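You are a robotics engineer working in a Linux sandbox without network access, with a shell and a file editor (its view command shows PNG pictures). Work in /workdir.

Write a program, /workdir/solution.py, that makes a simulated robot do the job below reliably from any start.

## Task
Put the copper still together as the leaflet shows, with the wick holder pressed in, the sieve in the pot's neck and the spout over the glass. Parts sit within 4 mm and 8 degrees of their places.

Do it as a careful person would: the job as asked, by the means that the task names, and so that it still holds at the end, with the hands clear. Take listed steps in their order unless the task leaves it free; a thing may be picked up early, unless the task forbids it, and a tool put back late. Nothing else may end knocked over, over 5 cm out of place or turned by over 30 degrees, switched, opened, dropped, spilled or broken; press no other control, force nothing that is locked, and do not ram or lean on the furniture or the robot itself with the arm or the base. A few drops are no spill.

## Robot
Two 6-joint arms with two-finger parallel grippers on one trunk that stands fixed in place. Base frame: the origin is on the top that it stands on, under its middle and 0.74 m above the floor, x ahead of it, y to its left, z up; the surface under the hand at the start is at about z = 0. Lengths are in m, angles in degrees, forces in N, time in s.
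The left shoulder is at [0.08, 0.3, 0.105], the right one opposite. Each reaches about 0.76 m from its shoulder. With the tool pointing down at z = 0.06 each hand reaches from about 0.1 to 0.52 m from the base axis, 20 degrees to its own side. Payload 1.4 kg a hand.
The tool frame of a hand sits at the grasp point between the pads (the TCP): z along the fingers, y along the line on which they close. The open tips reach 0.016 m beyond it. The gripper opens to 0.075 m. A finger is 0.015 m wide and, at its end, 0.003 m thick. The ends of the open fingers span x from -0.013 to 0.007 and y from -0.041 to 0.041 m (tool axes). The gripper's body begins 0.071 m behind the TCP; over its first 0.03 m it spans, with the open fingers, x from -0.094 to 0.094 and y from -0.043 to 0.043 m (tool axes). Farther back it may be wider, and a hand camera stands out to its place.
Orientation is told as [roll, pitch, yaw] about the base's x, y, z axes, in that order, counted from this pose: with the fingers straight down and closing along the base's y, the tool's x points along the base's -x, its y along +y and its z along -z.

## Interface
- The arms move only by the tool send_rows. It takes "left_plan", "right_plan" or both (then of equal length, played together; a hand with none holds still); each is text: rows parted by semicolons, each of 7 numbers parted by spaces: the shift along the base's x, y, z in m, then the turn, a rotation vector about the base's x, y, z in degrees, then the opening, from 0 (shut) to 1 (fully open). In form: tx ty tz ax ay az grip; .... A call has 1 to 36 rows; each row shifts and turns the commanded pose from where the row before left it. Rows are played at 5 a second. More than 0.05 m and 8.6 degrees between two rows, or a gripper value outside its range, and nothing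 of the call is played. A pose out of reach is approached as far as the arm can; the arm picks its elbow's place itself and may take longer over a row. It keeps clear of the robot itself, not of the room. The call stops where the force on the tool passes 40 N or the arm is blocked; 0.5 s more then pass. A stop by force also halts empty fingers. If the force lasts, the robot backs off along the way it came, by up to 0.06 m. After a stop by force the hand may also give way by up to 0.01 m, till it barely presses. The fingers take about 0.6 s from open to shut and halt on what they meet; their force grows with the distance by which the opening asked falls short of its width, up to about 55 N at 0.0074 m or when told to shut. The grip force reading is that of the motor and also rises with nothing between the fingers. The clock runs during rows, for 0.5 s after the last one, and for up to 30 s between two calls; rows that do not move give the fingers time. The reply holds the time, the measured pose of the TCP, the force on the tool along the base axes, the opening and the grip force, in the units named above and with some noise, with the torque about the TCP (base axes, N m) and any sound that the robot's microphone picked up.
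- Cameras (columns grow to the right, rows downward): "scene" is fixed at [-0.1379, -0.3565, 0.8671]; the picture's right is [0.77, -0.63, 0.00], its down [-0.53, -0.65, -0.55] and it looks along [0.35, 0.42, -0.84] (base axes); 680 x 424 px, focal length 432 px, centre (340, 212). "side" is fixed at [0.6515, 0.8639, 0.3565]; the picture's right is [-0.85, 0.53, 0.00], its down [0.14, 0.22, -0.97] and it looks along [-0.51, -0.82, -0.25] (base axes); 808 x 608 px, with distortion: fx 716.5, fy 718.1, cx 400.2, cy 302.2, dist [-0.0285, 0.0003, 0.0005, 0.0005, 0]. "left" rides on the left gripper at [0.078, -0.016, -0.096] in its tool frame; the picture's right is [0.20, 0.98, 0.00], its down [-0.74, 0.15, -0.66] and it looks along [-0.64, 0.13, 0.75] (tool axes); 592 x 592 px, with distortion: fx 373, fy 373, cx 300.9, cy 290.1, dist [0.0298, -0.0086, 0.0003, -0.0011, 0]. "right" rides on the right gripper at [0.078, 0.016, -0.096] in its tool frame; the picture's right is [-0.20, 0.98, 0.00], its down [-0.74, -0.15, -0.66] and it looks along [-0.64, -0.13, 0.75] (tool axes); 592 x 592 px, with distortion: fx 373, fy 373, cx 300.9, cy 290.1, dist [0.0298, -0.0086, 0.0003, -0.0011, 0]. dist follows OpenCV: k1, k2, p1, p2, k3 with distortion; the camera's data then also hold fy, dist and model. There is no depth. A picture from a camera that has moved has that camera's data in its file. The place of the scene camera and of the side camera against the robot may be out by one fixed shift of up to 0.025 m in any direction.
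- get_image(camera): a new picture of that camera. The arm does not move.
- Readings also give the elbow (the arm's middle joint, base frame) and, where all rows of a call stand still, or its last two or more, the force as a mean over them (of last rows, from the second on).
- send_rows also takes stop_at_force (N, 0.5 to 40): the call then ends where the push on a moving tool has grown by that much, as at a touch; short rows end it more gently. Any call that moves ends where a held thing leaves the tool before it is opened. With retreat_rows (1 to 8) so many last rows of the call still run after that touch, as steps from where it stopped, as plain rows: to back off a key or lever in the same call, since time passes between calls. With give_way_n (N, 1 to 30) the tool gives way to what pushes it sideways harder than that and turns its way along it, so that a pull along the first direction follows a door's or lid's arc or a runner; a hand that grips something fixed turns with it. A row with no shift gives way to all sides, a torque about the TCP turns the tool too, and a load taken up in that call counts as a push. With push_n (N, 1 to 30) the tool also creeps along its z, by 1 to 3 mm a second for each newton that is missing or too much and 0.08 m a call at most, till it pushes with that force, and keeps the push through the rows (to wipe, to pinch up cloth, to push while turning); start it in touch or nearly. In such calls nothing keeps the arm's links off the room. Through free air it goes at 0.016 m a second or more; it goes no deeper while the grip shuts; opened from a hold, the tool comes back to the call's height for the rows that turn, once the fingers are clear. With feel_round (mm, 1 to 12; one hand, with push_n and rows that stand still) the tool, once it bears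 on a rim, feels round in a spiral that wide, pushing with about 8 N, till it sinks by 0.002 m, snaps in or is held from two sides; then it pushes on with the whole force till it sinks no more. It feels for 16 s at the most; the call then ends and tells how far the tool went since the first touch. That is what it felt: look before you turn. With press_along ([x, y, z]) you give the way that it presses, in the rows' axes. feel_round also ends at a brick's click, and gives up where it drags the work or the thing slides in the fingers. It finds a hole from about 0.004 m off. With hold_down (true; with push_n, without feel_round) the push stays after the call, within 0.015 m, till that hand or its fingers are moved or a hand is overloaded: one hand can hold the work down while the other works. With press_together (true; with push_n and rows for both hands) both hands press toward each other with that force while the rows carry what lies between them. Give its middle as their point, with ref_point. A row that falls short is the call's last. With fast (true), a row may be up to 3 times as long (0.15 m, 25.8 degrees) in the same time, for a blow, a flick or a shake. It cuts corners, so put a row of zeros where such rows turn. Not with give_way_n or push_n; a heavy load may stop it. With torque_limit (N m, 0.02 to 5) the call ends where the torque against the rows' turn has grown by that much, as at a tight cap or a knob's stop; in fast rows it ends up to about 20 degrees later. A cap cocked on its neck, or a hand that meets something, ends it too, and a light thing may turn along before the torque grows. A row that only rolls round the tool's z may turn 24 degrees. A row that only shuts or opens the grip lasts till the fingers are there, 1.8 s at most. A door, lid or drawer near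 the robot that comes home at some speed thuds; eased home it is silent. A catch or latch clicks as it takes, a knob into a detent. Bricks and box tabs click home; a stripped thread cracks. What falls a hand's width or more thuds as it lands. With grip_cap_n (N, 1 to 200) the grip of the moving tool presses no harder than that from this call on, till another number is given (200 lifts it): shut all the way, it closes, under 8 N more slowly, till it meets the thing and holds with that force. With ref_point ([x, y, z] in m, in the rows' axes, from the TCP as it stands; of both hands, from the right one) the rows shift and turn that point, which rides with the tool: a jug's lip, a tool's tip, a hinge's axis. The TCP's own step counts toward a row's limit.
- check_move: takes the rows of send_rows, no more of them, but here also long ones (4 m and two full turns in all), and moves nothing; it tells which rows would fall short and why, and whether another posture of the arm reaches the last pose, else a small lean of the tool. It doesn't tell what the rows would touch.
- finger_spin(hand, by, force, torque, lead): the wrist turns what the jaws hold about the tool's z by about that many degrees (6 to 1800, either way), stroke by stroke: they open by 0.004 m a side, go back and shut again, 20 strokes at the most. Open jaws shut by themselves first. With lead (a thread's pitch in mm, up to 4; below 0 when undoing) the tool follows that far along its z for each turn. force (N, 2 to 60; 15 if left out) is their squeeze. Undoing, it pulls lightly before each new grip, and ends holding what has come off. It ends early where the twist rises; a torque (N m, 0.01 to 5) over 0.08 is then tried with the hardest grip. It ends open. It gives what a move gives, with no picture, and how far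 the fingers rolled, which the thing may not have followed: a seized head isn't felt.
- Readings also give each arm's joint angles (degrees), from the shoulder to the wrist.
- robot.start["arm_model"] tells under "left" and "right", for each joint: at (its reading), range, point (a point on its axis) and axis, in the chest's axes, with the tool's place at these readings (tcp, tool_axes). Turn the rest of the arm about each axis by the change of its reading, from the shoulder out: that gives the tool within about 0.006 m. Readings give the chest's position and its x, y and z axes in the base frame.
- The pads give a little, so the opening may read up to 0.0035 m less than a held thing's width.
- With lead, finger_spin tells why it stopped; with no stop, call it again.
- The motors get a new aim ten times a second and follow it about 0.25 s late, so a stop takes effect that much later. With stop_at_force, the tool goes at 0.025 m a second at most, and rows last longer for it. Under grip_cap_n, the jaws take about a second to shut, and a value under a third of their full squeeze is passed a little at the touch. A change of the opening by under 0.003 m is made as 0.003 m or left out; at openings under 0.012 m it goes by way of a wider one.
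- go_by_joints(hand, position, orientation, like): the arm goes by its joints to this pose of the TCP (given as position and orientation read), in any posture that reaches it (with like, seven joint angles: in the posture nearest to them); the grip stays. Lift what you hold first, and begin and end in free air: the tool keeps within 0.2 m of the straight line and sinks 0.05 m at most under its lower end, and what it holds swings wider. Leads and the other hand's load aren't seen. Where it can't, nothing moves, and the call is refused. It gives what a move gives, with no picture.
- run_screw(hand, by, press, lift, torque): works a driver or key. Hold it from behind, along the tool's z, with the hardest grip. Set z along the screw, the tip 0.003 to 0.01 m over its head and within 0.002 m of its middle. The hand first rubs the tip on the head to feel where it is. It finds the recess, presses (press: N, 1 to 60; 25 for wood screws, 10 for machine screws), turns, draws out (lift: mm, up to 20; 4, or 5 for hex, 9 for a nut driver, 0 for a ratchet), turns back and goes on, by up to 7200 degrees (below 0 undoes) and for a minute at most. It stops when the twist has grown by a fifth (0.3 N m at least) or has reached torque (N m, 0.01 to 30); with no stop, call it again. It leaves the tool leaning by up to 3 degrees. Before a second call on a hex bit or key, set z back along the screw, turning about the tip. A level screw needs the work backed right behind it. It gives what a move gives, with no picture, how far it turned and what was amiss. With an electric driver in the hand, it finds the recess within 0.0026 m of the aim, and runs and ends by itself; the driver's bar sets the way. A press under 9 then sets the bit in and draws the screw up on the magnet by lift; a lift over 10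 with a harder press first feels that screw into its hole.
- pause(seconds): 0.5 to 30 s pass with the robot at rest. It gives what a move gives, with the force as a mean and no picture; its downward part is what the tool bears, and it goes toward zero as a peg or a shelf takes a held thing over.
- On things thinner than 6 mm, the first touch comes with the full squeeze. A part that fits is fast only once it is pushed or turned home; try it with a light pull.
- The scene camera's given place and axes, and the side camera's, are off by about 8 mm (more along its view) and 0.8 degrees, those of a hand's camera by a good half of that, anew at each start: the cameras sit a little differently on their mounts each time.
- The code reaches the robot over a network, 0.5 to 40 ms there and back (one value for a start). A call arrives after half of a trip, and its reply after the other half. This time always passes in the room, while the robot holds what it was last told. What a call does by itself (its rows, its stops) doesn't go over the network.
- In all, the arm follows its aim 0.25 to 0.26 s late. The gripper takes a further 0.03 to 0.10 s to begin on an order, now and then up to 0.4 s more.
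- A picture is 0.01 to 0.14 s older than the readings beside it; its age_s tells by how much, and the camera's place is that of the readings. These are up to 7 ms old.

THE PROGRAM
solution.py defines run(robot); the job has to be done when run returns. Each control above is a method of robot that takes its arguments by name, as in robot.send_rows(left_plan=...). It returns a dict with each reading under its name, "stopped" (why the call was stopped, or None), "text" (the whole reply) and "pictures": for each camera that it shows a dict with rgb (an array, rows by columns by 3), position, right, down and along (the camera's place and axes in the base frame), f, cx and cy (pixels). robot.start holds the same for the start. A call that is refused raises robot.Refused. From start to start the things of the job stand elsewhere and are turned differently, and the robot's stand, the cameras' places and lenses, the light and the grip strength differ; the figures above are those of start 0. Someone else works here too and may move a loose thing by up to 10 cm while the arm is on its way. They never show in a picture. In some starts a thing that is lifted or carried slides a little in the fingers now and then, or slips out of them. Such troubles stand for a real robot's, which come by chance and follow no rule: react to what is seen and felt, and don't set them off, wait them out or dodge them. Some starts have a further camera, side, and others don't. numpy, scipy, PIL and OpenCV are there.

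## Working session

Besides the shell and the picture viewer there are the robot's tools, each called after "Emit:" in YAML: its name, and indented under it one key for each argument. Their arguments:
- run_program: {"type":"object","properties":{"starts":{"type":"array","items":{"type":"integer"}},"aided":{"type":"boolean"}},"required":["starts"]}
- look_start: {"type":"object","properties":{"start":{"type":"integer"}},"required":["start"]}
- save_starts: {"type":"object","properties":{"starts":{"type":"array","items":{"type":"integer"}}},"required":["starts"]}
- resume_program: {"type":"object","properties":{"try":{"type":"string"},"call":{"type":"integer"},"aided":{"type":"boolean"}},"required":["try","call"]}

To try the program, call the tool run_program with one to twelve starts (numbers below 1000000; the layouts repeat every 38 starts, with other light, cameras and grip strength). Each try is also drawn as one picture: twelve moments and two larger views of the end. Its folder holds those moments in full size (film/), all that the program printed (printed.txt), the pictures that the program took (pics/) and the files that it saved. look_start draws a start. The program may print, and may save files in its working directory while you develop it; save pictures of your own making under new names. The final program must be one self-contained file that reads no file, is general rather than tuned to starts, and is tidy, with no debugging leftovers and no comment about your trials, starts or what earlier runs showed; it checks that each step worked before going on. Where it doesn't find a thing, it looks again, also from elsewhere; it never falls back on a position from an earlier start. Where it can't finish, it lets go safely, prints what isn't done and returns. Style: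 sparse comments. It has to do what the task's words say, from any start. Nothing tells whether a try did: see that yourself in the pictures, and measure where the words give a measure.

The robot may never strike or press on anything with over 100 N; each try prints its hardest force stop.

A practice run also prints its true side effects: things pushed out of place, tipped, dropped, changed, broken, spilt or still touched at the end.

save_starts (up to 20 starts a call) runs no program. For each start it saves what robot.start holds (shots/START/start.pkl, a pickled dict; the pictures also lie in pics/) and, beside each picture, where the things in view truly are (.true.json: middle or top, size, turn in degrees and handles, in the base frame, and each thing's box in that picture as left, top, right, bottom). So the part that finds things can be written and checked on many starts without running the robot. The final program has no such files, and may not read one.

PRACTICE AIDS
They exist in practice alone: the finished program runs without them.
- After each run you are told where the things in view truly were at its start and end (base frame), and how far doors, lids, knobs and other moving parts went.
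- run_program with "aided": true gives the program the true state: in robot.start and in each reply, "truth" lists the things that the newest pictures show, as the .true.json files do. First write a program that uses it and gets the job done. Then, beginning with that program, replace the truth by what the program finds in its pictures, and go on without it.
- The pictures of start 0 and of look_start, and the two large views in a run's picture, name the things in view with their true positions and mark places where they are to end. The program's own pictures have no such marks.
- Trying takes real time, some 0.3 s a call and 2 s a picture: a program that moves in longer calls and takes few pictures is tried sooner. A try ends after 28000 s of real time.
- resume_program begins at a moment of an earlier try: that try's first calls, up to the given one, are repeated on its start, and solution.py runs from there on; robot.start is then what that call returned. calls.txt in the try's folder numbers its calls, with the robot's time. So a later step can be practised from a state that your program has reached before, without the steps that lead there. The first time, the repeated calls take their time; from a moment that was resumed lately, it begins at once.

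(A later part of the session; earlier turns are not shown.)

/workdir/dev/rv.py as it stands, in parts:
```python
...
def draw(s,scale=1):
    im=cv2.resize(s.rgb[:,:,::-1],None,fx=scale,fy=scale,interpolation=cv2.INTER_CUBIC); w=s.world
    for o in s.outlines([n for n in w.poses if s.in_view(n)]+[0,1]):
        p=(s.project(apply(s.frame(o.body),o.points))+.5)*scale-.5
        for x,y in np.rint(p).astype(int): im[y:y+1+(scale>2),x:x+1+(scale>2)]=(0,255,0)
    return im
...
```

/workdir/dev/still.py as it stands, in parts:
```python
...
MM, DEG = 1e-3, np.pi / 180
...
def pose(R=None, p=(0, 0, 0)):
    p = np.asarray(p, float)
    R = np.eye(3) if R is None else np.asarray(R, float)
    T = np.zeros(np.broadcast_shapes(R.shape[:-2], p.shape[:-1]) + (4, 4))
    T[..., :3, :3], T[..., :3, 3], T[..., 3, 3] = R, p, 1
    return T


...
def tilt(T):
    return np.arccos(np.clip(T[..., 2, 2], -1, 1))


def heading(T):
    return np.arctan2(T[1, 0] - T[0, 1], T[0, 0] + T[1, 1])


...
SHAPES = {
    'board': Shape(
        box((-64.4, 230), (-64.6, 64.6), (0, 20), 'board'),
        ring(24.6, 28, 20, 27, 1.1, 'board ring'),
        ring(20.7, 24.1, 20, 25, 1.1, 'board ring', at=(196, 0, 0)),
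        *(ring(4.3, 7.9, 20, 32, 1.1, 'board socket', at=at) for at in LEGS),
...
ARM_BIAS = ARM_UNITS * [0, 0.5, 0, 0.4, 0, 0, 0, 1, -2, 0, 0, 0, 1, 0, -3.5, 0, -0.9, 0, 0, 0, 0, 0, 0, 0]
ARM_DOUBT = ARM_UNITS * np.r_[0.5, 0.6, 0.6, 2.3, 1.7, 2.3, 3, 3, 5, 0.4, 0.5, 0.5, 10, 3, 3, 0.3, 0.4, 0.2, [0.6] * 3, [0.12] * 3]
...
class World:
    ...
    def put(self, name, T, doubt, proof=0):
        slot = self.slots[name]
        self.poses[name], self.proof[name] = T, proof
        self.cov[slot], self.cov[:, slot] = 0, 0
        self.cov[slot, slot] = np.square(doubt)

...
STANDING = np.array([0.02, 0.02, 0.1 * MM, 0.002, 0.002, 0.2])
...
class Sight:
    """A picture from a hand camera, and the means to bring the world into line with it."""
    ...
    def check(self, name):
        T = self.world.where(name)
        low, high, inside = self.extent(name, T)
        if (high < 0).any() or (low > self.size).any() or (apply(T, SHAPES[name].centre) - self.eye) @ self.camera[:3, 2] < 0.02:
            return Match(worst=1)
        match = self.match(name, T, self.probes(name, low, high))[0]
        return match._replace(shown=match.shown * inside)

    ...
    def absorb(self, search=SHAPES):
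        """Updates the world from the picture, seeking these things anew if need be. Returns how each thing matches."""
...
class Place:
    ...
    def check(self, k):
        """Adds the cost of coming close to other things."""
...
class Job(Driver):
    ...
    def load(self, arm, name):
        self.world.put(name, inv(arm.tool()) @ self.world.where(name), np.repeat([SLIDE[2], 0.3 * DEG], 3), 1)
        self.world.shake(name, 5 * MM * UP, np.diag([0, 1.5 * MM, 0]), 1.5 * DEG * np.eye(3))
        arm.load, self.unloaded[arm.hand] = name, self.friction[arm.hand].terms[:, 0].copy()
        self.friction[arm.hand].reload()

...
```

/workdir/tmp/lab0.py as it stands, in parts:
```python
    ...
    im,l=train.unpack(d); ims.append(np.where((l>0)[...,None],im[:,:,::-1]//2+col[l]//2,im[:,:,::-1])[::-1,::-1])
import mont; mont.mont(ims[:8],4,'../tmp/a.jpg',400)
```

```bash
cd /workdir/dev; grep -n -A42 'ADVANCE pail' ../runs/025_start201/log.txt | cut -c1-200 | head -70; python3 rv.py 025_start202 1,2,3,4 both
```

```text
177:ADVANCE pail call 318 t 474 cpu 89
178-  inspect pail  
179-  inspect pail  
180-  inspect pail  
181-  plan pail right w 4 gap 24 d 7 lay lean 15 15 0.4s
182-  pick pail 
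183-  pic 109 c320 r 0.4s boar:0.00/0 pail:0.90/20157 | pail[18.2  5.8 -0.1]/0.0(0.0)
184-  pic 110 c322 r 0.4s boar:0.00/0 pail:0.94/29458 | pail[18.2  5.9 -0.1]/0.0(0.0)
185-  pic 111 c325 r 0.5s boar:0.00/0 pail:0.91/39568 | pail[18.2  5.9 -0.1]/0.0(0.0)
186-  pic 112 c329 r 0.4s boar:0.00/0 pail:0.92/44827 coil:0.33/8685 | pail[18.3  5.4  0. ]/0.4(1.0)
187:ADVANCE pail call 329 t 492 cpu 92
188-  plan pail right w 6 gap 24 d 0 lay lean None 15 0.3s
189-  lay pail 
190-  pic 113 c332 r 0.6s boar:0.90/33811 pail:0.95/46077 triv:0.05/284 | pail[-12.   13.   -0.6]/0.7(0.0)
191-  release right 
192-  pic 114 c337 r 0.9s boar:0.90/34082 pail:0.93/31449 wick:0.19/181 | pail[-11.8  12.6  -0.3]/0.1(0.0)
193:ADVANCE pail call 337 t 512 cpu 97
194-  inspect pail  
195-  inspect pail  
196-  inspect pail  
197-  plan pail right w 4 gap 24 d 7 lay lean 15 15 0.4s
198-  pick pail 
199-  pic 115 c339 r 0.7s boar:0.93/15426 pail:0.92/19226 | pail[-11.3  12.8  -0.9]/0.2(0.0)
200-  pic 116 c341 r 0.6s boar:0.89/9573 pail:0.94/27523 ther:0.25/103 | pail[-11.4  12.8  -0.7]/0.2(0.0)
201-  pic 117 c344 r 0.6s boar:0.00/0 pail:0.93/35771 | pail[-11.5  12.7  -0.6]/0.2(0.0)
202-  pic 118 c348 r 0.4s boar:0.00/0 pail:0.93/38907 ther:0.44/352 | pail[-10.8  13.9  -1.4]/1.9(2.0)
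203:ADVANCE pail call 348 t 528 cpu 101
204-  plan pail right w 6 gap 24 d 0 lay lean None 15 0.3s
205-  lay pail 
206-  pic 119 c350 r 0.4s boar:0.00/0 pail:0.94/38920 | pail[-11.2  13.9  -1.1]/0.4(0.0)
207-  release right 
208-  pic 120 c355 r 0.6s boar:0.87/9600 pail:0.94/28419 | pail[-10.8  12.8  -0.1]/0.3(0.0)
209:ADVANCE pail call 355 t 535 cpu 102
210-  inspect pail  
211-  inspect pail  
212-  inspect pail  
213-  plan pail right w 4 gap 24 d 7 lay lean 15 15 0.4s
214-  pick pail 
215-  pic 121 c357 r 0.6s boar:0.93/14928 pail:0.93/19248 | pail[-10.9  12.7   0.1]/0.3(0.0)
216-  pic 122 c359 r 0.7s boar:0.93/10142 pail:0.95/26338 | pail[-11.   12.6  -0.1]/0.3(0.0)
217-  pic 123 c362 r 0.6s boar:0.00/0 pail:0.92/34625 | pail[-11.1  12.7  -0.2]/0.3(0.0)
218-  pic 124 c366 r 0.4s boar:0.00/0 pail:0.91/38544 | pail[-11.2  15.8  -0.8]/1.6(1.0)
219:ADVANCE pail call 366 t 548 cpu 105
220-  plan pail right w 6 gap 24 d 0 lay lean None 15 0.3s
221-  lay pail 
222-  pic 125 c368 r 0.4s boar:0.00/0 pail:0.93/39424 | pail[-12.1  14.8  -1.2]/0.4(0.0)
223-  release right 
224-  pic 126 c373 r 0.6s boar:0.00/0 pail:0.94/28116 | pail[-11.1  13.8  -0.8]/0.3(0.0)
225:ADVANCE pail call 373 t 556 cpu 107
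226-  inspect pail  
227-  inspect pail  
228-  inspect pail  
229-  plan pail right w 4 gap 24 d 7 lay lean 15 15 0.4s
230-  pick pail 
231-  pic 127 c375 r 0.7s boar:0.90/13778 pail:0.94/19679 | pail[-11.5  14.2  -0.3]/0.3(0.0)
232-  pic 128 c377 r 0.6s boar:0.89/10135 pail:0.93/26301 triv:0.41/337 | pail[-11.6  14.   -0.4]/0.3(0.0)
233-  pic 129 c380 r 0.6s boar:0.00/0 pail:0.91/35138 | pail[-11.7  14.1  -0.6]/0.3(0.0)
234-  pic 130 c384 r 0.4s boar:0.00/0 pail:0.93/39619 | pail[-10.2  16.   -1.6]/1.5(1.0)
235:ADVANCE pail call 384 t 570 cpu 111
236-  plan pail right w 6 gap 24 d 0 lay lean None 15 0.3s
237-  lay pail 
238-  pic 131 c386 r 0.4s boar:0.00/0 pail:0.92/39033 | pail[-11.2  16.   -1.7]/0.2(1.0)
239-  release right 
240-  pic 132 c391 r 0.7s boar:0.87/8787 pail:0.93/27623 ther:0.40/291 | pail[-11.6  14.9  -0.6]/0.3(0.0)
241:ADVANCE pail call 391 t 577 cpu 112
242-  inspect pail  
243-  inspect pail  
244-  inspect pail  
245-  plan pail right w 4 gap 24 d 7 lay lean 15 15 0.4s
246-  pick pail 
```

View /workdir/tmp/a.jpg

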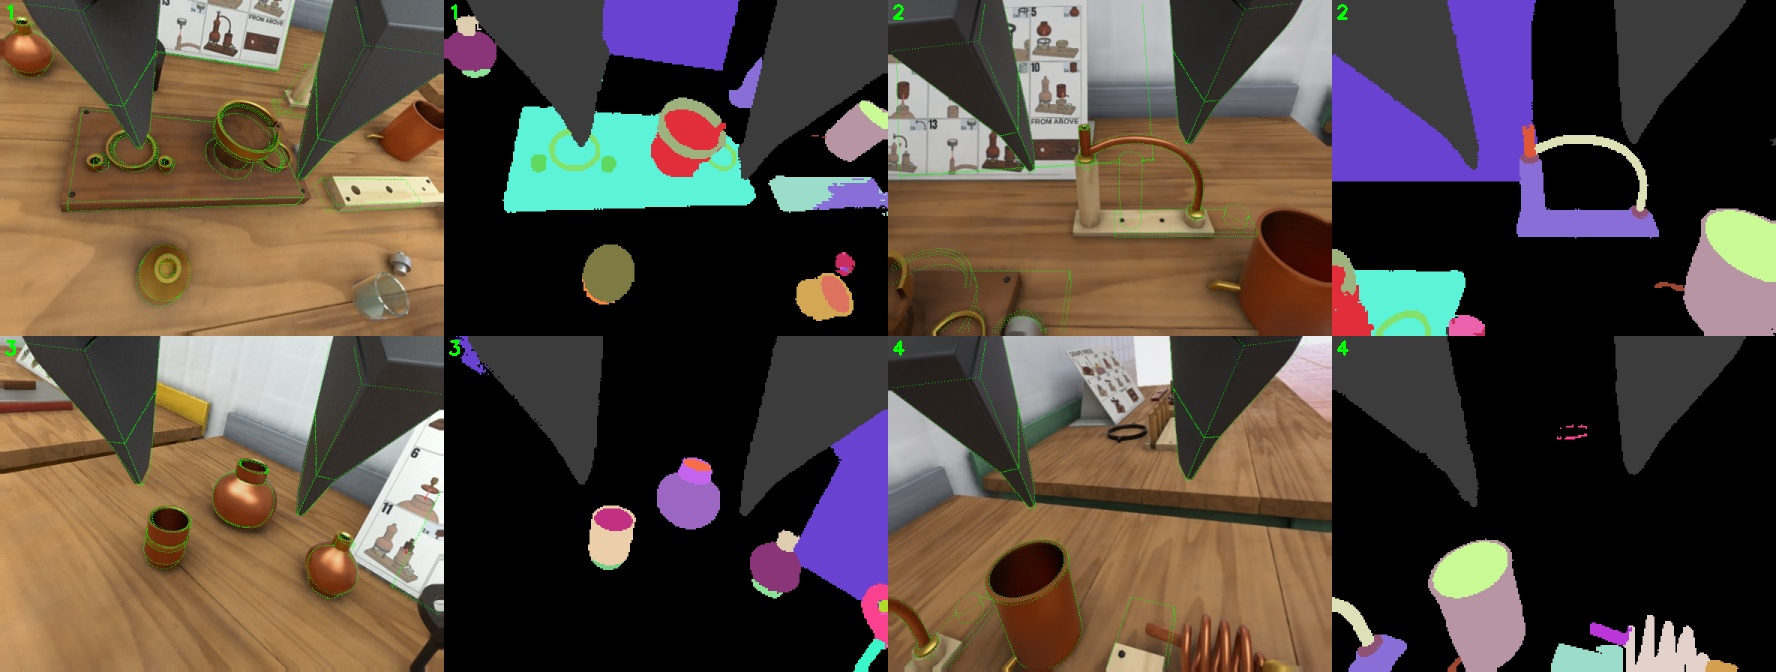

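```bash
cd /workdir/dev; cat > t9.py <<'EOF'
from rv import *
import still
np.set_printoptions(precision=1,suppress=True,linewidth=220)
d=glob.glob('/workdir/runs/*'+sys.argv[1])[-1]; k=int(sys.argv[2])
l,w,s=load(d,k,'before')
fit=Sight.fit
def spy(self,bodies,rounds,cov,before=None):
    r=fit(self,bodies,rounds,cov,before)
    if cov is self.world.cov:
        e=(self.arm.error-ARM_BIAS)/ARM_DOUBT; print('fit',bodies,rounds,'chi2 %.0f'%(e@e),e)
        if 'board' in w.poses: print('   board',w.poses['board'][:3,3]*1e3,heading(w.poses['board'])/DEG)
    return r
Sight.fit=spy
loc=Sight.locate
def spy2(self,name,px):
    f=loc(self,name,px); print('locate',name,f.match, None if f.pose is None else (f.pose[:3,3]*1e3,heading(f.pose)/DEG,tilt(f.pose)/DEG)); return f
Sight.locate=spy2
print({n:round(m.score,2) for n,m in s.absorb([n for n in SHAPES if n not in l['done']]).items()})
EOF
python3 t9.py 025_start202 1; python3 t9.py 025_start202 2
```

```text
fit [0, 1] [(40, 0), (20, 0), (8, 0)] chi2 1 [ 0.  -0.  -0.  -0.   0.   0.   0.3  0.9  0.4 -0.2 -0.1 -0.6  0.   0.   0.  -0.   0.   0.   0.   0.   0.  -0.   0.   0. ]
fit [0, 1] [(7, 0)] chi2 1 [ 0.  -0.  -0.  -0.   0.   0.   0.3  0.9  0.4 -0.2 -0.  -0.5  0.   0.  -0.  -0.   0.   0.  -0.  -0.   0.  -0.   0.   0. ]
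locate board Match(score=np.float64(0.7200785780146113), worst=np.float64(0.09018845362811001), area=np.float64(41034.08538576377), shown=np.float64(0.9696711141500018), spout=np.float64(0.0)) (array([343.7, -20. ,   0. ]), np.float64(-91.35861459677625), np.float64(0.01648722066274124))
locate leaflet Match(score=np.float64(0.9621338510117655), worst=np.float64(0.9621999341813503), area=np.float64(14005.076671791076), shown=np.float64(0.7529350240321407), spout=np.float64(0.0)) (array([ 716.3, -173. ,    0.1]), np.float64(-87.1253159479454), np.float64(0.06176685973510464))
locate burner Match(score=np.float64(0.842554721418975), worst=np.float64(0.32171965671164005), area=np.float64(4254.41818833881), shown=np.float64(0.9997463071313053), spout=np.float64(0.0)) (array([203.6, -45.8,   0. ]), np.float64(0.006277299577046908), np.float64(0.0030240717993537895))
locate wick Match(score=np.float64(0.4586293174717065), worst=np.float64(0.24937470748505744), area=np.float64(535.8876568810144), shown=np.float64(0.9413428486527091), spout=np.float64(0.0)) (array([ 161.4, -368.5,   10.6]), np.float64(-45.070187553003386), np.float64(89.1063260078681))
locate dome Match(score=np.float64(0.7991468352191275), worst=np.float64(0.5261761546302668), area=np.float64(3458.788357312282), shown=np.float64(0.9963248918769008), spout=np.float64(0.0)) (array([510.1, 118.5,   0. ]), np.float64(-0.031074594038414203), np.float64(0.002385201082536792))
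locate pail Match(score=np.float64(0.6285189494203257), worst=np.float64(0.11637750310728355), area=np.float64(3348.3137091418103), shown=np.float64(0.999536412138337), spout=np.float64(2.710595586022873e-11)) (array([ 423.6, -641.5,    0. ]), np.float64(-120.07271018834354), np.float64(0.0036834943681933047))
fit ['board', 'leaflet', 'burner', 'dome', 'pail', 0, 1] [(14, 0), (7, 0), (6, 2), (4, 1.2)] chi2 3 [ 0.   0.4  0.2  0.2 -0.3 -0.1  0.3  0.9  0.6  0.1 -0.2 -0.9  0.7 -0.2 -0.   0.1  0.2  0.  -0.1 -0.   0.  -0.   0.1 -0. ]
   board [341.7 -20.3   0. ] -91.36113589773561
{'board': np.float64(0.77), 'leaflet': np.float64(0.96), 'burner': np.float64(0.84), 'dome': np.float64(0.82), 'pail': np.float64(0.62)}
fit [0, 1] [(40, 0), (20, 0), (8, 0)] chi2 1 [-0.  -0.  -0.  -0.  -0.  -0.   0.6  0.1 -0.2  0.   0.5  0.4  0.   0.   0.  -0.  -0.  -0.   0.   0.  -0.  -0.  -0.  -0. ]
   board [341.7 -20.3   0. ] -91.36113589773561
fit ['board', 'leaflet', 'dome', 'pail', 0, 1] [(30, 0), (16, 0), (7, 0)] chi2 1 [-0.2  0.   0.1 -0.1 -0.1  0.5  0.6  0.  -0.1 -0.   0.4  0.4 -0.1 -0.2 -0.2  0.1  0.  -0.1  0.  -0.   0.  -0.  -0.   0. ]
   board [341.7 -18.4   0. ] -90.93338588050472
locate board Match(score=np.float64(0.9006180857110214), worst=np.float64(0.427603173728082), area=np.float64(23207.411039519706), shown=np.float64(0.9870404384182674), spout=np.float64(0.0)) (array([343.1,  33.1,   0. ]), np.float64(-91.1446426545525), np.float64(0.12300097456492697))
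locate leaflet Match(score=np.float64(0.9473297176316419), worst=np.float64(0.9473623639147928), area=np.float64(39503.329277901794), shown=np.float64(0.6344247877784644), spout=np.float64(0.0)) (array([672.7, -51.1,   0. ]), np.float64(-92.46144233772877), np.float64(0.009509203482854589))
locate wick Match(score=np.float64(0.2703918643071594), worst=np.float64(0.2762163896003025), area=np.float64(281.2341651916504), shown=np.float64(0.4442877807135077), spout=np.float64(0.0)) (array([ 343.8, -205.2,    5. ]), np.float64(-0.008508405302985429), np.float64(61.90567650566182))
locate pail Match(score=np.float64(0.922325587205811), worst=np.float64(0.08329233900306214), area=np.float64(18469.14890495102), shown=np.float64(0.9995703997140432), spout=np.float64(0.0)) (array([ 373.4, -450.8,    0. ]), np.float64(139.96483153640273), np.float64(0.023026816839415744))
locate pipe Match(score=np.float64(0.7897424365986908), worst=np.float64(0.689854256554612), area=np.float64(3660.1291255501906), shown=np.float64(0.9995673588730387), spout=np.float64(0.0)) (array([ 480.4, -268. ,   10.5]), np.float64(-91.73980548137499), np.float64(0.20901187116572909))
locate thermometer Match(score=np.float64(0.5463645550126561), worst=np.float64(0.5735622759179297), area=np.float64(929.9760449364449), shown=np.float64(0.8247263064344106), spout=np.float64(0.0)) (array([ 325.4, -213.7,   14.5]), np.float64(-0.2001019711738216), np.float64(90.16116999587031))
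fit ['board', 'leaflet', 'pipe', 0, 1] [(14, 0), (7, 0), (6, 2), (4, 1.2)] chi2 2 [-0.1  0.1  0.   0.3 -0.4  0.5  0.6  0.1 -0.2  0.1  0.4  0.7  0.4  0.1  0.1 -0.1  0.1 -0.  -0.   0.  -0.   0.   0.   0. ]
   board [339.8 -20.4   0. ] -91.17176585804339
{'board': np.float64(0.41), 'leaflet': np.float64(0.6), 'dome': 0, 'pail': 0, 'pipe': np.float64(0.77)}
```

```bash
cd /workdir/dev; cat re2.py | head -60; cat > t10.py <<'EOF'
from rv import *
import still
np.set_printoptions(precision=1,suppress=True,linewidth=220)
d=glob.glob('/workdir/runs/*'+sys.argv[1])[-1]; k=int(sys.argv[2])
l,w,s=load(d,k,'before')
s.absorb(['board']); 
T=w.poses['board']; l,w,s=load(d,k,'before'); w.put('board',T,STANDING)
before=None
for r in [(40,0)]*3+[(25,0)]*3+[(14,0)]*3+[(7,0)]*2+[(6,2),(4,1.2)]:
    before,_=s.fit(['board',0,1],[r],w.cov,before)
    e=(s.arm.error-ARM_BIAS)/ARM_DOUBT; print(r,'%.2f'%s.check('board').score,'chi2 %.0f'%(e@e),e[:18],w.poses['board'][:2,3]*1e3,heading(w.poses['board'])/DEG)
cv2.imwrite('../tmp/a.jpg',draw(s,2)[::-1,::-1])
EOF
python3 t10.py 025_start202 1
```

```text
"""re2.py RUN... : replays the estimator over a run; errors of the held part against its base near the seat"""
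from replay import *
import collections
def basis(n,known,first):
    b=SEATS[n][0]
    if b=='board': return lambda w:w.poses['board'][:3,3],np.array(first['pipe']['centre'])*[1,1,0]+(-.1397,.3603,0)
    if b=='pail': return lambda w:w.where(b)[:3,3],from_truth(known[b])[:3,3]
    return lambda w:apply(w.where(b),mid(b)),np.array(known[b]['centre'])
def replay(d,out,start=0,verbose=False):
    j=Job(Film()); w=j.world; known={}; first={}; prev=None; F=rv.files(d); lost=collections.Counter(); forget=j.forget
    def f(n):
        lost[n]+=1; sg=Sight(w,w.arms[l['hand']],l['shot'],j.done); m=sg.check(n); c=sg.project(w.centre(n)[None])[0]
        builtins.print('LOST',d[-3:],k+1,n,'%.2f/%d'%(m.score,m.area),'dist %.2f proof %.2f'%(norm(w.centre(n)-sg.eye),w.proof[n]),c.round(),errors(w,l['truth'],[n]),flush=True)
        pickle.dump([cv2.getRectSubPix(im,(296,224),tuple(map(float,np.clip(c,[148,112],[444,336])))) for im in(rv.draw(sg),rv.net(sg))],open('/workdir/tmp/lost_%s_%03d.pkl'%(d[-3:],k+1),'wb')); forget(n)
    j.forget=f
    for k,file in enumerate(F):
        l=pickle.load(open(d+'/looks/%03d.pkl'%(k+1),'rb')); wb=pickle.loads(l['before']); l['shot']['rgb']=cv2.imread(file)[:,:,::-1].copy()
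        for h,a in wb.arms.items():
            me=w.arms[h]; pa=prev.arms[h] if prev else a
            if pa.load and pa.load!=a.load and me.load:
                if pa.load in wb.poses: w.move(me,pa.solve(wb.poses[pa.load]@inv(prev.poses[pa.load])),pa.gap); j.unload(me)
                else: j.forget(j.unload(me))
            if a.load and pa.load!=a.load and a.load in w.poses:
                w.move(me,pa.solve(prev.poses[a.load]@inv(wb.poses[a.load])),a.gap); j.load(me,a.load)
            w.move(me,a.q,a.gap)
        for n in l['done']:
            if n not in j.done and n in w.poses and SEATS[n][0] in w.poses: j.accept(n)
        arm=w.arms[l['hand']]
        if arm.load and prev and prev.arms[arm.hand].load:
            s=w.slots[arm.load]; j.unsettle(arm,np.sqrt(max(wb.cov[s[5],s[5]]-prev.cov[s[5],s[5]],0))/DEG/2)
        j.robot.shot=l['shot']; m=j.look(arm); prev=pickle.loads(l['after'])
        tr={NAMES[t['name']]:t for t in l['truth'] or [] if t['name'] in NAMES}; known.update(tr); first={**tr,**first}; n=next((a.load for a in w.arms.values() if a.load),None)
        if n in tr:
            sc=m[n].score if n in m else 0; out['score '+n].append(sc)
            if sc<.45: builtins.print(d[-3:],k+1,n,'score %.2f'%sc,errors(w,l['truth'],[n]))
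            if SEATS[n][0] in w.poses and 'pipe' in first and norm((w.where(n)-seat(w,n))[:2,3])<.006 and tilt(w.where(n))<.1:
                f,c=basis(n,known,first); e=1e3*(apply(w.where(n),mid(n))-f(w)-(tr[n]['centre']-c)); los=unit((w.centre(n)-(arm.tool()@arm.lens())[:3,3])*[1,1,0])
                out[n].append([e@los,e@np.cross(UP,los),e[2]])
                if n=='pail': out[n][-1]=list(1e3*(w.where(n)[:3,3]-f(w)-from_truth(tr[n])[:3,3]+c)@np.c_[los,np.cross(UP,los),UP]); out['yaw'].append((heading(w.where(n))/DEG-tr[n]['yaw']+180)%360-180)
                if verbose: builtins.print(k+1,n,np.array(out[n][-1]),'%.2f'%m[n].score)
    out['lost'].append(dict(lost))
if __name__=='__main__':
    exec(os.environ.get('SET',''),still.__dict__); out=collections.defaultdict(list); t=time.process_time()
    for a in sys.argv[1:]:
        for d in sorted(glob.glob('/workdir/runs/'+a)): replay(d,out,verbose='V' in os.environ)
    for n in PARTS:
        if out[n]: E=np.array(out[n]); builtins.print('%-12s%3d'%(n,len(E)),'mean',E.mean(0),'rms',np.sqrt((E**2).mean(0)),'max',abs(E).max(0),'score %.2f %.2f'%tuple(np.percentile(out['score '+n],[0,50])))
    E=np.concatenate([out[n] for n in PARTS if out[n]]); builtins.print('all rms',np.sqrt((E**2).mean(0)).round(2).tolist(),out['lost'],np.array(out['yaw']).round(),'%.0fs'%(time.process_time()-t))
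(40, 0) 0.88 chi2 4 [-0.   0.6  0.6  1.3  0.3 -0.1  0.3  0.7  0.4 -0.1  0.1 -0.4 -0.2  0.  -0.3  0.3  0.1 -0. ] [323.7   9.8] -92.54319239673303
(40, 0) 0.89 chi2 6 [ 0.   0.7  0.7  1.8 -0.2 -0.4  0.3  0.8  0.4  0.1  0.2 -0.5  0.1 -0.  -0.3  0.3  0.3  0. ] [313.3  14.1] -92.21934222308144
(40, 0) 0.88 chi2 6 [ 0.   0.7  0.7  1.8 -0.3 -0.4  0.3  0.8  0.4  0.1  0.2 -0.5  0.1 -0.  -0.3  0.3  0.3  0. ] [313.4  14.1] -92.16609515288815
(25, 0) 0.90 chi2 6 [ 0.   0.7  0.7  1.8 -0.3 -0.4  0.3  0.8  0.4  0.1  0.2 -0.5  0.1 -0.  -0.2  0.3  0.3  0. ] [312.8  14.7] -92.1359349349632
(25, 0) 0.91 chi2 6 [ 0.   0.7  0.7  1.8 -0.3 -0.4  0.3  0.8  0.4  0.1  0.2 -0.5  0.1 -0.  -0.2  0.3  0.3  0. ] [312.9  14.7] -92.13977510979478
(25, 0) 0.89 chi2 6 [ 0.   0.7  0.7  1.8 -0.3 -0.4  0.3  0.8  0.4  0.1  0.2 -0.5  0.1 -0.  -0.2  0.3  0.3  0. ] [312.8  14.7] -92.13993676843293
(14, 0) 0.89 chi2 6 [ 0.   0.7  0.7  1.9 -0.3 -0.4  0.3  0.8  0.5  0.1  0.1 -0.5  0.1 -0.  -0.2  0.3  0.3  0. ] [312.4  14.7] -92.11315719405893
(14, 0) 0.89 chi2 6 [ 0.   0.7  0.7  1.9 -0.3 -0.4  0.3  0.8  0.5  0.1  0.1 -0.5  0.1 -0.  -0.2  0.3  0.3  0. ] [312.4  14.7] -92.1079364649376
(14, 0) 0.88 chi2 6 [ 0.   0.7  0.7  1.9 -0.3 -0.4  0.3  0.8  0.5  0.1  0.1 -0.6  0.1 -0.  -0.2  0.3  0.3  0. ] [312.4  14.8] -92.10811504085972
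(7, 0) 0.89 chi2 6 [ 0.   0.7  0.6  1.9 -0.3 -0.5  0.3  0.9  0.5  0.1  0.2 -0.5  0.1 -0.  -0.2  0.3  0.3  0. ] [312.1  15. ] -92.11449872336318
(7, 0) 0.89 chi2 6 [ 0.   0.7  0.7  1.9 -0.3 -0.5  0.3  0.9  0.5  0.1  0.1 -0.5  0.1 -0.  -0.2  0.3  0.3  0. ] [312.1  15. ] -92.10936043130486
(6, 2) 0.89 chi2 7 [ 0.   0.6  0.6  2.  -0.3 -0.5  0.3  0.9  0.5  0.2  0.  -0.8  0.1 -0.  -0.   0.2  0.3  0. ] [311.5  15.9] -91.98492974637533
(4, 1.2) 0.90 chi2 8 [ 0.   0.6  0.6  2.1 -0.3 -0.5  0.3  1.   0.4  0.2  0.  -0.9  0.2 -0.  -0.   0.2  0.3  0. ] [310.9  16.4] -91.90622567494754
```

```bash
cd /workdir/dev; grep -n -A34 'insert glass' ../runs/025_start196/log.txt | cut -c1-200 | head -50; echo; head -56 ../runs/025_start194/log.txt | cut -c1-170
```

```text
151:  insert glass 
152-  pic 79 c268 r 0.6s boar:0.90/86316 glas:0.81/17239 | glas[1.9 0.8 2.3]/1.0(2.0)
153-  pic 80 c270 r 0.4s boar:0.91/80580 triv:0.16/281 glas:0.68/16525 | glas[ 2.7 -0.8  5.7]/0.3(4.0)
154-  pic 81 c273 r 0.6s boar:0.88/82988 triv:0.25/212 glas:0.72/17560 | glas[2.  0.5 5.3]/0.5(4.0)
155-  pic 82 c275 r 0.5s boar:0.90/80151 triv:0.21/306 glas:0.70/17164 | glas[ 2.5 -1.2  5.8]/0.2(4.0)
156-  inspect glass
157-  pic 83 c277 l 0.9s boar:0.90/52969 glas:0.29/1107 pipe:0.23/298 | glas[ 1.9 -0.1  6. ]/0.2(4.0)
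158-  pic 84 c284 r 0.5s boar:0.90/82628 glas:0.76/16917 | glas[2.2 0.6 4.9]/0.5(4.0)
159-  pic 85 c285 l 0.6s boar:0.92/51945 glas:0.29/1179 pipe:0.24/156 | glas[2.3 0.6 4.9]/0.5(4.0)
160-  pic 86 c287 r 0.5s boar:0.90/81195 triv:0.18/250 glas:0.74/16947 | glas[ 3.  -0.8  5.3]/1.0(4.0)
161-  pic 87 c288 l 0.8s boar:0.91/52668 glas:0.33/1013 pipe:0.24/146 | glas[ 2.  -0.8  5.3]/1.0(4.0)
162-  pic 88 c292 r 0.6s boar:0.93/79396 glas:0.84/18029 | glas[2.4 0.  2.4]/0.5(5.0)
163-  pic 89 c293 l 0.8s boar:0.90/52641 glas:0.30/1338 pipe:0.19/142 | glas[2.4 0.  2.4]/0.5(5.0)
164-  pic 90 c295 r 0.5s boar:0.92/82509 glas:0.79/16768 | glas[ 2.9 -1.7  3.1]/0.1(6.0)
165-  pic 91 c296 l 0.7s boar:0.89/52683 glas:0.31/1271 pipe:0.19/217 | glas[ 2.9 -1.7  3.1]/0.1(6.0)
166-  pic 92 c302 r 0.6s boar:0.93/81925 glas:0.83/17775 | glas[ 2.1 -0.6  2.1]/0.9(6.0)
167-  pic 93 c303 l 0.8s boar:0.90/53942 glas:0.27/707 pipe:0.28/204 | glas[ 2.1 -0.6  2.1]/0.9(6.0)
168-  pic 94 c305 r 0.5s boar:0.89/84114 triv:0.10/170 glas:0.78/17261 | glas[ 2.5 -0.   2.7]/0.4(5.0)
169-  pic 95 c306 l 0.6s boar:0.88/53191 glas:0.25/1249 pipe:0.27/245 | glas[ 2.5 -0.   2.7]/0.4(5.0)
170-  pic 96 c310 r 0.5s boar:0.91/83697 triv:0.12/221 glas:0.85/17066 | glas[2.4 0.1 1.7]/0.3(5.0)
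171-  pic 97 c311 l 0.8s boar:0.90/52921 glas:0.34/1293 pipe:0.17/194 | glas[2.4 0.1 1.7]/0.3(5.0)
172-  pic 98 c313 r 0.5s boar:0.91/84037 triv:0.30/368 glas:0.82/17624 | glas[2.2 0.1 2.5]/0.3(5.0)
173-  pic 99 c314 l 0.7s boar:0.91/52163 glas:0.25/1085 pipe:0.28/265 | glas[ 2.2 -0.9  2.5]/0.3(5.0)
174-  pic 100 c318 r 0.5s boar:0.93/86843 glas:0.82/17541 | glas[ 2.4 -1.1  2.4]/0.4(5.0)
175-  pic 101 c319 l 0.8s boar:0.91/52720 glas:0.24/1128 pipe:0.22/260 | glas[ 2.4 -1.1  2.4]/0.4(5.0)
176-  pic 102 c321 r 0.5s boar:0.92/84473 triv:0.22/192 glas:0.84/17588 | glas[ 2.  -1.9  2.2]/1.1(5.0)
177-  pic 103 c322 l 0.9s boar:0.90/51758 glas:0.27/1090 pipe:0.25/216 | glas[ 2.  -1.9  2.2]/1.1(5.0)
178-  pic 104 c327 r 0.5s boar:0.94/75647 triv:0.16/102 glas:0.85/17634 | glas[ 1.8 -1.3  2.5]/0.3(4.0)
179-  pic 105 c328 l 0.8s boar:0.91/51300 glas:0.33/1283 pipe:0.18/143 | glas[ 1.8 -1.3  2.5]/0.3(4.0)
180-!! the glass does not go in
181-ADVANCE glass call 329 t 495 cpu 116
182-  plan glass right w 39 gap 53 d 0 lay lean None 39 0.2s
183-  lay glass 
184-  pic 106 c332 r 0.4s boar:0.00/0 glas:0.76/17742 | glas[1.9 0.8 2.9]/0.5(4.0)
185-  release right 
--
196:  insert glass 
197-  pic 112 c355 r 0.6s boar:0.89/85353 triv:0.08/205 colu:0.04/293 glas:0.81/17069 | glas[ 3.   1.5 -0.7]/0.6(1.0)
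198-  pic 113 c357 r 0.5s boar:0.88/86847 glas:0.82/16889 | glas[ 2.7  0.3 -0.4]/0.2(0.0)
199-  pic 114 c362 r 0.6s boar:0.86/80763 glas:0.84/15811 | glas[2.  1.  0.5]/0.2(0.0)
200-  release right 
201-  pic 115 c365 r 0.9s boar:0.94/56422 triv:0.41/697 glas:0.86/10880 | glas[2.9 0.5 0.1]/0.7(0.0)
202-ADVANCE glass call 365 t 553 cpu 124
203-ADVANCE pail call 365 t 553 cpu 124
204-  inspect pail  
205-  inspect pail  
206-  inspect pail  
207-  plan pail right w 4 gap 24 d 7 lay lean 8 8 0.6s
208-  pick pail 
209-  pic 116 c367 r 1.2s boar:0.91/23379 pail:0.90/20828 | pail[-9.3 -3.  -0.2]/0.1(0.0)

  pic 1 c4 l 1.7s boar:0.94/63208 siev:0.65/686 glas:0.68/1351 pail:0.91/6105 coil:0.63/2208 | siev[-6.3  7.  -0.7]/0.0(0.0) glas[-10.7   5.    0. ]/0.0(0.0) pail[-32.2  
  pic 2 c6 r 1.3s triv:0.72/2639 dome:0.79/2076 | triv[-9.   8.7 -0.1]/0.0(0.0) dome[-9.1 11.  -0. ]/0.0(0.0)
  pic 3 c8 l 0.4s burn:0.86/1303 pot:0.91/6878 | burn[-10.6  12.    0. ]/0.0(0.0) pot[-8.4 11.6 -0. ]/0.0(0.0)
  pic 4 c10 r 0.7s colu:0.92/4381 | colu[-7.9 10.4 -0.6]/0.0(0.0)
  pic 5 c12 r 0.3s  | 
  pic 6 c14 l 1.4s pipe:0.67/953 ther:0.78/1052 | pipe[-8.8 11.1 -0.4]/0.2(0.0) ther[-4.6  5.6 -0.8]/0.0(0.0)
  pic 7 c16 r 1.0s wick:0.68/834 | wick[-6.8  7.6 -1.5]/94.1(90.0)
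  pic 8 c18 r 0.5s  | 
  pic 9 c20 l 0.5s  | 
  pic 10 c23 l 0.6s  | 
  pic 11 c25 r 1.4s  | 
  pic 12 c27 l 0.5s  | 
  pic 13 c29 r 0.7s  | 
  pic 14 c31 r 1.7s  | 
  pic 15 c33 r 0.7s  | 
  pic 16 c35 r 1.5s  | 
  pic 17 c38 l 1.3s  | 
  pic 18 c40 l 0.7s  | 
  pic 19 c42 l 2.4s coil:0.50/859 | 
  pic 20 c44 r 1.4s  | 
  pic 21 c46 r 1.5s leaf:0.97/60914 | 
  pic 22 c48 r 1.0s boar:0.43/777 | 
  pic 23 c50 r 1.3s  | 
  pic 24 c52 r 0.6s  | 
  pic 25 c54 r 0.6s  | 
  pic 26 c56 r 0.6s wick:0.02/278 | 
  pic 27 c58 r 0.8s  | 
  pic 28 c60 r 0.7s  | 
  pic 29 c62 r 0.7s  | 
  pic 30 c64 r 0.7s  | 
  pic 31 c66 r 0.6s  | 
  pic 32 c68 r 0.7s  | 
  pic 33 c70 r 0.6s glas:0.01/300 | 
  pic 34 c72 r 0.6s  | 
  pic 35 c74 r 0.6s  | 
  pic 36 c76 r 0.6s  | 
  pic 37 c78 r 0.7s glas:0.45/778 | 
  pic 38 c80 r 0.6s  | 
  pic 39 c82 r 0.5s  | 
  pic 40 c84 r 0.5s  | 
  pic 41 c86 r 0.7s  | 
  pic 42 c88 r 0.7s  | 
  pic 43 c90 r 0.6s  | 
  pic 44 c92 r 0.6s  | 
  pic 45 c94 r 0.6s  | 
  pic 46 c96 r 0.6s siev:0.28/159 glas:0.08/179 | 
  pic 47 c98 r 0.6s  | 
  pic 48 c100 r 0.6s  | 
  pic 49 c102 r 0.6s boar:0.02/586 | 
  pic 50 c104 r 0.6s  | 
  pic 51 c106 r 0.7s  | 
ADVANCE burner call 106 t 197 cpu 52
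  plan burner left w 48 gap 62 d 11 seat lean 0 0 0.3s
  pick burner 
  pic 52 c109 l 0.4s boar:0.00/0 burn:0.92/6591 | burn[-9.2  9.4 -0. ]/0.0(0.0)
  pic 53 c111 l 0.4s boar:0.00/0 burn:0.94/9631 | burn[-9.2  9.6 -0. ]/0.0(0.0)
```

```bash
cd /workdir/dev; grep -n -A150 'ADVANCE dome' ../runs/025_start197/log.txt | cut -c1-170 | grep -v '|  *$' | head -90
```

```text
181:ADVANCE dome call 313 t 516 cpu 142
182-  plan dome left w 19 gap 33 d 4 seat lean 60 60 0.1s
183-  pick dome 
184-  pic 111 c315 l 0.3s dome:0.92/11637 | colu[-6.1  1.9 -0.2]/0.1(0.0) dome[-9.5  1.7  0. ]/0.0(0.0)
185-  pic 112 c317 l 0.3s dome:0.90/21350 | colu[-6.1  1.9 -0.2]/0.1(0.0) dome[-9.4  1.6  0. ]/0.0(0.0)
186-  pic 113 c320 l 0.5s dome:0.80/31093 | colu[-6.1  1.9 -0.2]/0.1(0.0) dome[-9.5  1.6  0. ]/0.0(0.0)
187-  pic 114 c327 l 0.3s dome:0.93/36975 | colu[-6.1  1.9 -0.2]/0.1(0.0) dome[-9.6  1.6  1.2]/1.1(2.0)
188:ADVANCE dome call 327 t 533 cpu 144
189-  plan dome left w 19 gap 33 d 0 seat lean None 61 0.1s
190-  insert dome 
191-   STOP stopped in row 16 (left hand): the held thing left the tool; the commanded pose is now the measured one
192-   SOUND ['heard: thud']
193-  drop left
194-  forget dome
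195-!! the dome has slipped out of the hand
196:ADVANCE dome call 328 t 537 cpu 144
197-  pic 115 c330 l 0.8s  | colu[-6.1  1.9 -0.2]/0.1(0.0)
198-  pic 116 c332 l 0.6s  | colu[-6.1  1.9 -0.2]/0.1(0.0)
199-  pic 117 c334 l 0.6s pail:0.01/333 burn:0.42/276 colu:0.87/9103 | colu[-6.1  1.8 -0.2]/0.1(0.0)
200-  pic 118 c336 l 0.7s  | colu[-6.1  1.8 -0.2]/0.1(0.0)
201-  pic 119 c338 r 0.8s colu:0.89/4071 wick:0.48/281 | colu[-6.1  1.9 -0.2]/0.1(0.0)
202-  pic 120 c340 l 0.5s pail:0.00/116 ther:0.10/165 colu:0.03/265 | colu[-6.1  1.9 -0.2]/0.1(0.0)
203-  pic 121 c342 l 0.6s colu:0.00/0 | colu[-6.1  1.9 -0.2]/0.1(0.0)
204-  pic 122 c344 r 0.7s colu:0.83/2352 | colu[-6.1  1.9 -0.2]/0.1(0.0)
205-  pic 123 c346 l 0.8s  | colu[-6.1  1.9 -0.2]/0.1(0.0)
206-  pic 124 c348 r 0.9s colu:0.85/3430 | colu[-6.   1.9 -0.1]/0.1(0.0)
207-  pic 125 c350 l 0.6s colu:0.77/1682 | colu[-6.1  1.8 -0.1]/0.1(0.0)
208-  pic 126 c352 l 0.7s colu:0.91/10468 | colu[-6.2  1.8 -0.1]/0.1(0.0)
209-  pic 127 c354 l 0.8s  | colu[-6.2  1.8 -0.1]/0.1(0.0)
210-  pic 128 c356 r 0.6s  | colu[-6.2  1.8 -0.2]/0.1(0.0)
211-  pic 129 c358 r 0.8s burn:0.23/390 colu:0.78/1692 | colu[-6.1  1.8 -0.2]/0.1(0.0)
212-  pic 130 c360 r 0.7s burn:0.29/498 colu:0.78/2810 wick:0.06/148 | colu[-6.2  1.8 -0.2]/0.1(0.0)
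213-  pic 131 c362 l 0.5s  | colu[-6.2  1.8 -0.2]/0.1(0.0)
214-  pic 132 c364 r 0.9s colu:0.00/0 | colu[-6.2  1.8 -0.2]/0.1(0.0)
215-  pic 133 c366 l 0.7s colu:0.00/0 | colu[-6.2  1.8 -0.2]/0.1(0.0)
216-  pic 134 c368 l 0.9s  | colu[-6.2  1.8 -0.2]/0.1(0.0)
217-  pic 135 c370 l 0.9s ther:0.01/115 colu:0.02/842 | colu[-6.2  1.8 -0.2]/0.1(0.0)
218-  pic 136 c372 l 0.6s  | colu[-6.2  1.8 -0.2]/0.1(0.0)
219-  pic 137 c374 l 0.7s colu:0.00/0 | colu[-6.2  1.8 -0.2]/0.1(0.0)
220-  pic 138 c376 l 0.7s  | colu[-6.2  1.8 -0.2]/0.1(0.0)
221-  pic 139 c378 l 0.4s  | colu[-6.2  1.8 -0.2]/0.1(0.0)
222-  pic 140 c380 l 1.4s coil:0.41/298 | colu[-6.2  1.8 -0.2]/0.1(0.0)
223-  pic 141 c382 r 0.7s colu:0.79/1920 wick:0.11/113 | colu[-6.2  1.8 -0.2]/0.1(0.0)
224-  pic 142 c384 l 0.5s  | colu[-6.2  1.8 -0.2]/0.1(0.0)
225-  pic 143 c386 r 0.8s colu:0.88/3172 | colu[-6.1  1.7 -0.2]/0.1(0.0)
226-  pic 144 c388 l 0.7s  | colu[-6.1  1.7 -0.2]/0.1(0.0)
227-  pic 145 c390 l 0.5s  | colu[-6.1  1.7 -0.2]/0.1(0.0)
228-  pic 146 c392 l 0.6s  | colu[-6.1  1.7 -0.2]/0.1(0.0)
229-  pic 147 c394 l 1.1s colu:0.00/0 | colu[-6.2  1.7 -0.2]/0.1(0.0)
230-!! the left arm was stopped: out of reach
231-  pic 148 c397 l 1.4s colu:0.00/0 leaf:0.08/860 | colu[-6.1  1.7 -0.2]/0.1(0.0)
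232-  pic 149 c399 r 0.6s colu:0.76/3519 | colu[-6.1  1.7 -0.2]/0.1(0.0)
233-!! the left arm was stopped: out of reach
234-  pic 150 c402 l 0.6s pipe:0.39/342 | colu[-6.1  1.7 -0.2]/0.1(0.0)
235-  pic 151 c404 r 0.7s colu:0.92/8673 | colu[-6.1  1.7 -0.2]/0.1(0.0)
236-!! the left arm was stopped: out of reach
237-  pic 152 c407 l 0.3s leaf:0.39/1598 | colu[-6.1  1.7 -0.2]/0.1(0.0)
238-  pic 153 c409 l 0.4s pot:0.13/991 | colu[-6.1  1.7 -0.2]/0.1(0.0)
239-  pic 154 c411 r 0.7s colu:0.86/8784 | colu[-6.   1.7 -0.1]/0.1(0.0)
240-  pic 155 c413 r 0.3s colu:0.00/0 | colu[-6.   1.7 -0.1]/0.1(0.0)
241-  pic 156 c415 l 0.8s  | colu[-6.   1.7 -0.1]/0.1(0.0)
242-  pic 157 c417 l 0.6s  | colu[-6.   1.7 -0.1]/0.1(0.0)
243-  pic 158 c419 l 0.9s  | colu[-6.   1.7 -0.1]/0.1(0.0)
244-  pic 159 c421 r 0.7s  | colu[-6.   1.7 -0.2]/0.1(0.0)
245-  pic 160 c423 r 0.4s  | colu[-6.   1.7 -0.2]/0.1(0.0)
246-  pic 161 c425 l 0.4s  | colu[-6.   1.7 -0.2]/0.1(0.0)
247-  pic 162 c427 l 0.3s  | colu[-6.   1.7 -0.2]/0.1(0.0)
248-  pic 163 c429 r 0.9s colu:0.00/0 | colu[-6.   1.7 -0.2]/0.1(0.0)
249-  pic 164 c431 r 1.3s  | colu[-6.   1.7 -0.2]/0.1(0.0)
250-  pic 165 c433 r 0.6s  | colu[-6.   1.7 -0.2]/0.1(0.0)
251-  pic 166 c435 r 0.2s  | colu[-6.   1.7 -0.2]/0.1(0.0)
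252-  pic 167 c437 r 0.5s  | colu[-6.   1.7 -0.2]/0.1(0.0)
253-  pic 168 c439 r 0.9s  | colu[-6.   1.7 -0.2]/0.1(0.0)
254-  pic 169 c441 r 0.5s glas:0.07/383 | colu[-6.   1.7 -0.2]/0.1(0.0)
255-  pic 170 c443 r 0.5s  | colu[-6.   1.7 -0.2]/0.1(0.0)
256-  pic 171 c445 r 0.6s  | colu[-6.   1.7 -0.2]/0.1(0.0)
257-  pic 172 c447 r 0.6s  | colu[-6.   1.7 -0.2]/0.1(0.0)
258-  pic 173 c449 r 0.3s  | colu[-6.   1.7 -0.2]/0.1(0.0)
259-  pic 174 c451 r 1.1s  | colu[-6.   1.7 -0.2]/0.1(0.0)
260-  pic 175 c453 r 0.6s  | colu[-6.   1.7 -0.2]/0.1(0.0)
261-  pic 176 c455 r 0.7s  | colu[-6.   1.7 -0.2]/0.1(0.0)
262-  pic 177 c457 r 0.9s  | colu[-6.   1.7 -0.2]/0.1(0.0)
263-  pic 178 c459 r 0.9s  | colu[-6.   1.7 -0.2]/0.1(0.0)
264-  pic 179 c461 r 0.6s  | colu[-6.   1.7 -0.2]/0.1(0.0)
265-!! the right arm was stopped: out of reach
266-  pic 180 c464 l 0.6s pail:0.00/203 colu:0.88/6183 | colu[-6.   1.6 -0.2]/0.1(0.0)
267-  pic 181 c466 l 0.2s  | colu[-6.   1.6 -0.2]/0.1(0.0)
268-  pic 182 c468 r 0.8s colu:0.86/5462 wick:0.34/171 | colu[-6.   1.6 -0.2]/0.1(0.0)
269-  pic 183 c470 l 0.6s pipe:0.42/341 colu:0.00/0 wick:0.14/102 | colu[-6.   1.6 -0.2]/0.1(0.0)
270-  pic 184 c472 l 0.5s colu:0.00/0 | colu[-6.   1.6 -0.2]/0.1(0.0)
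```

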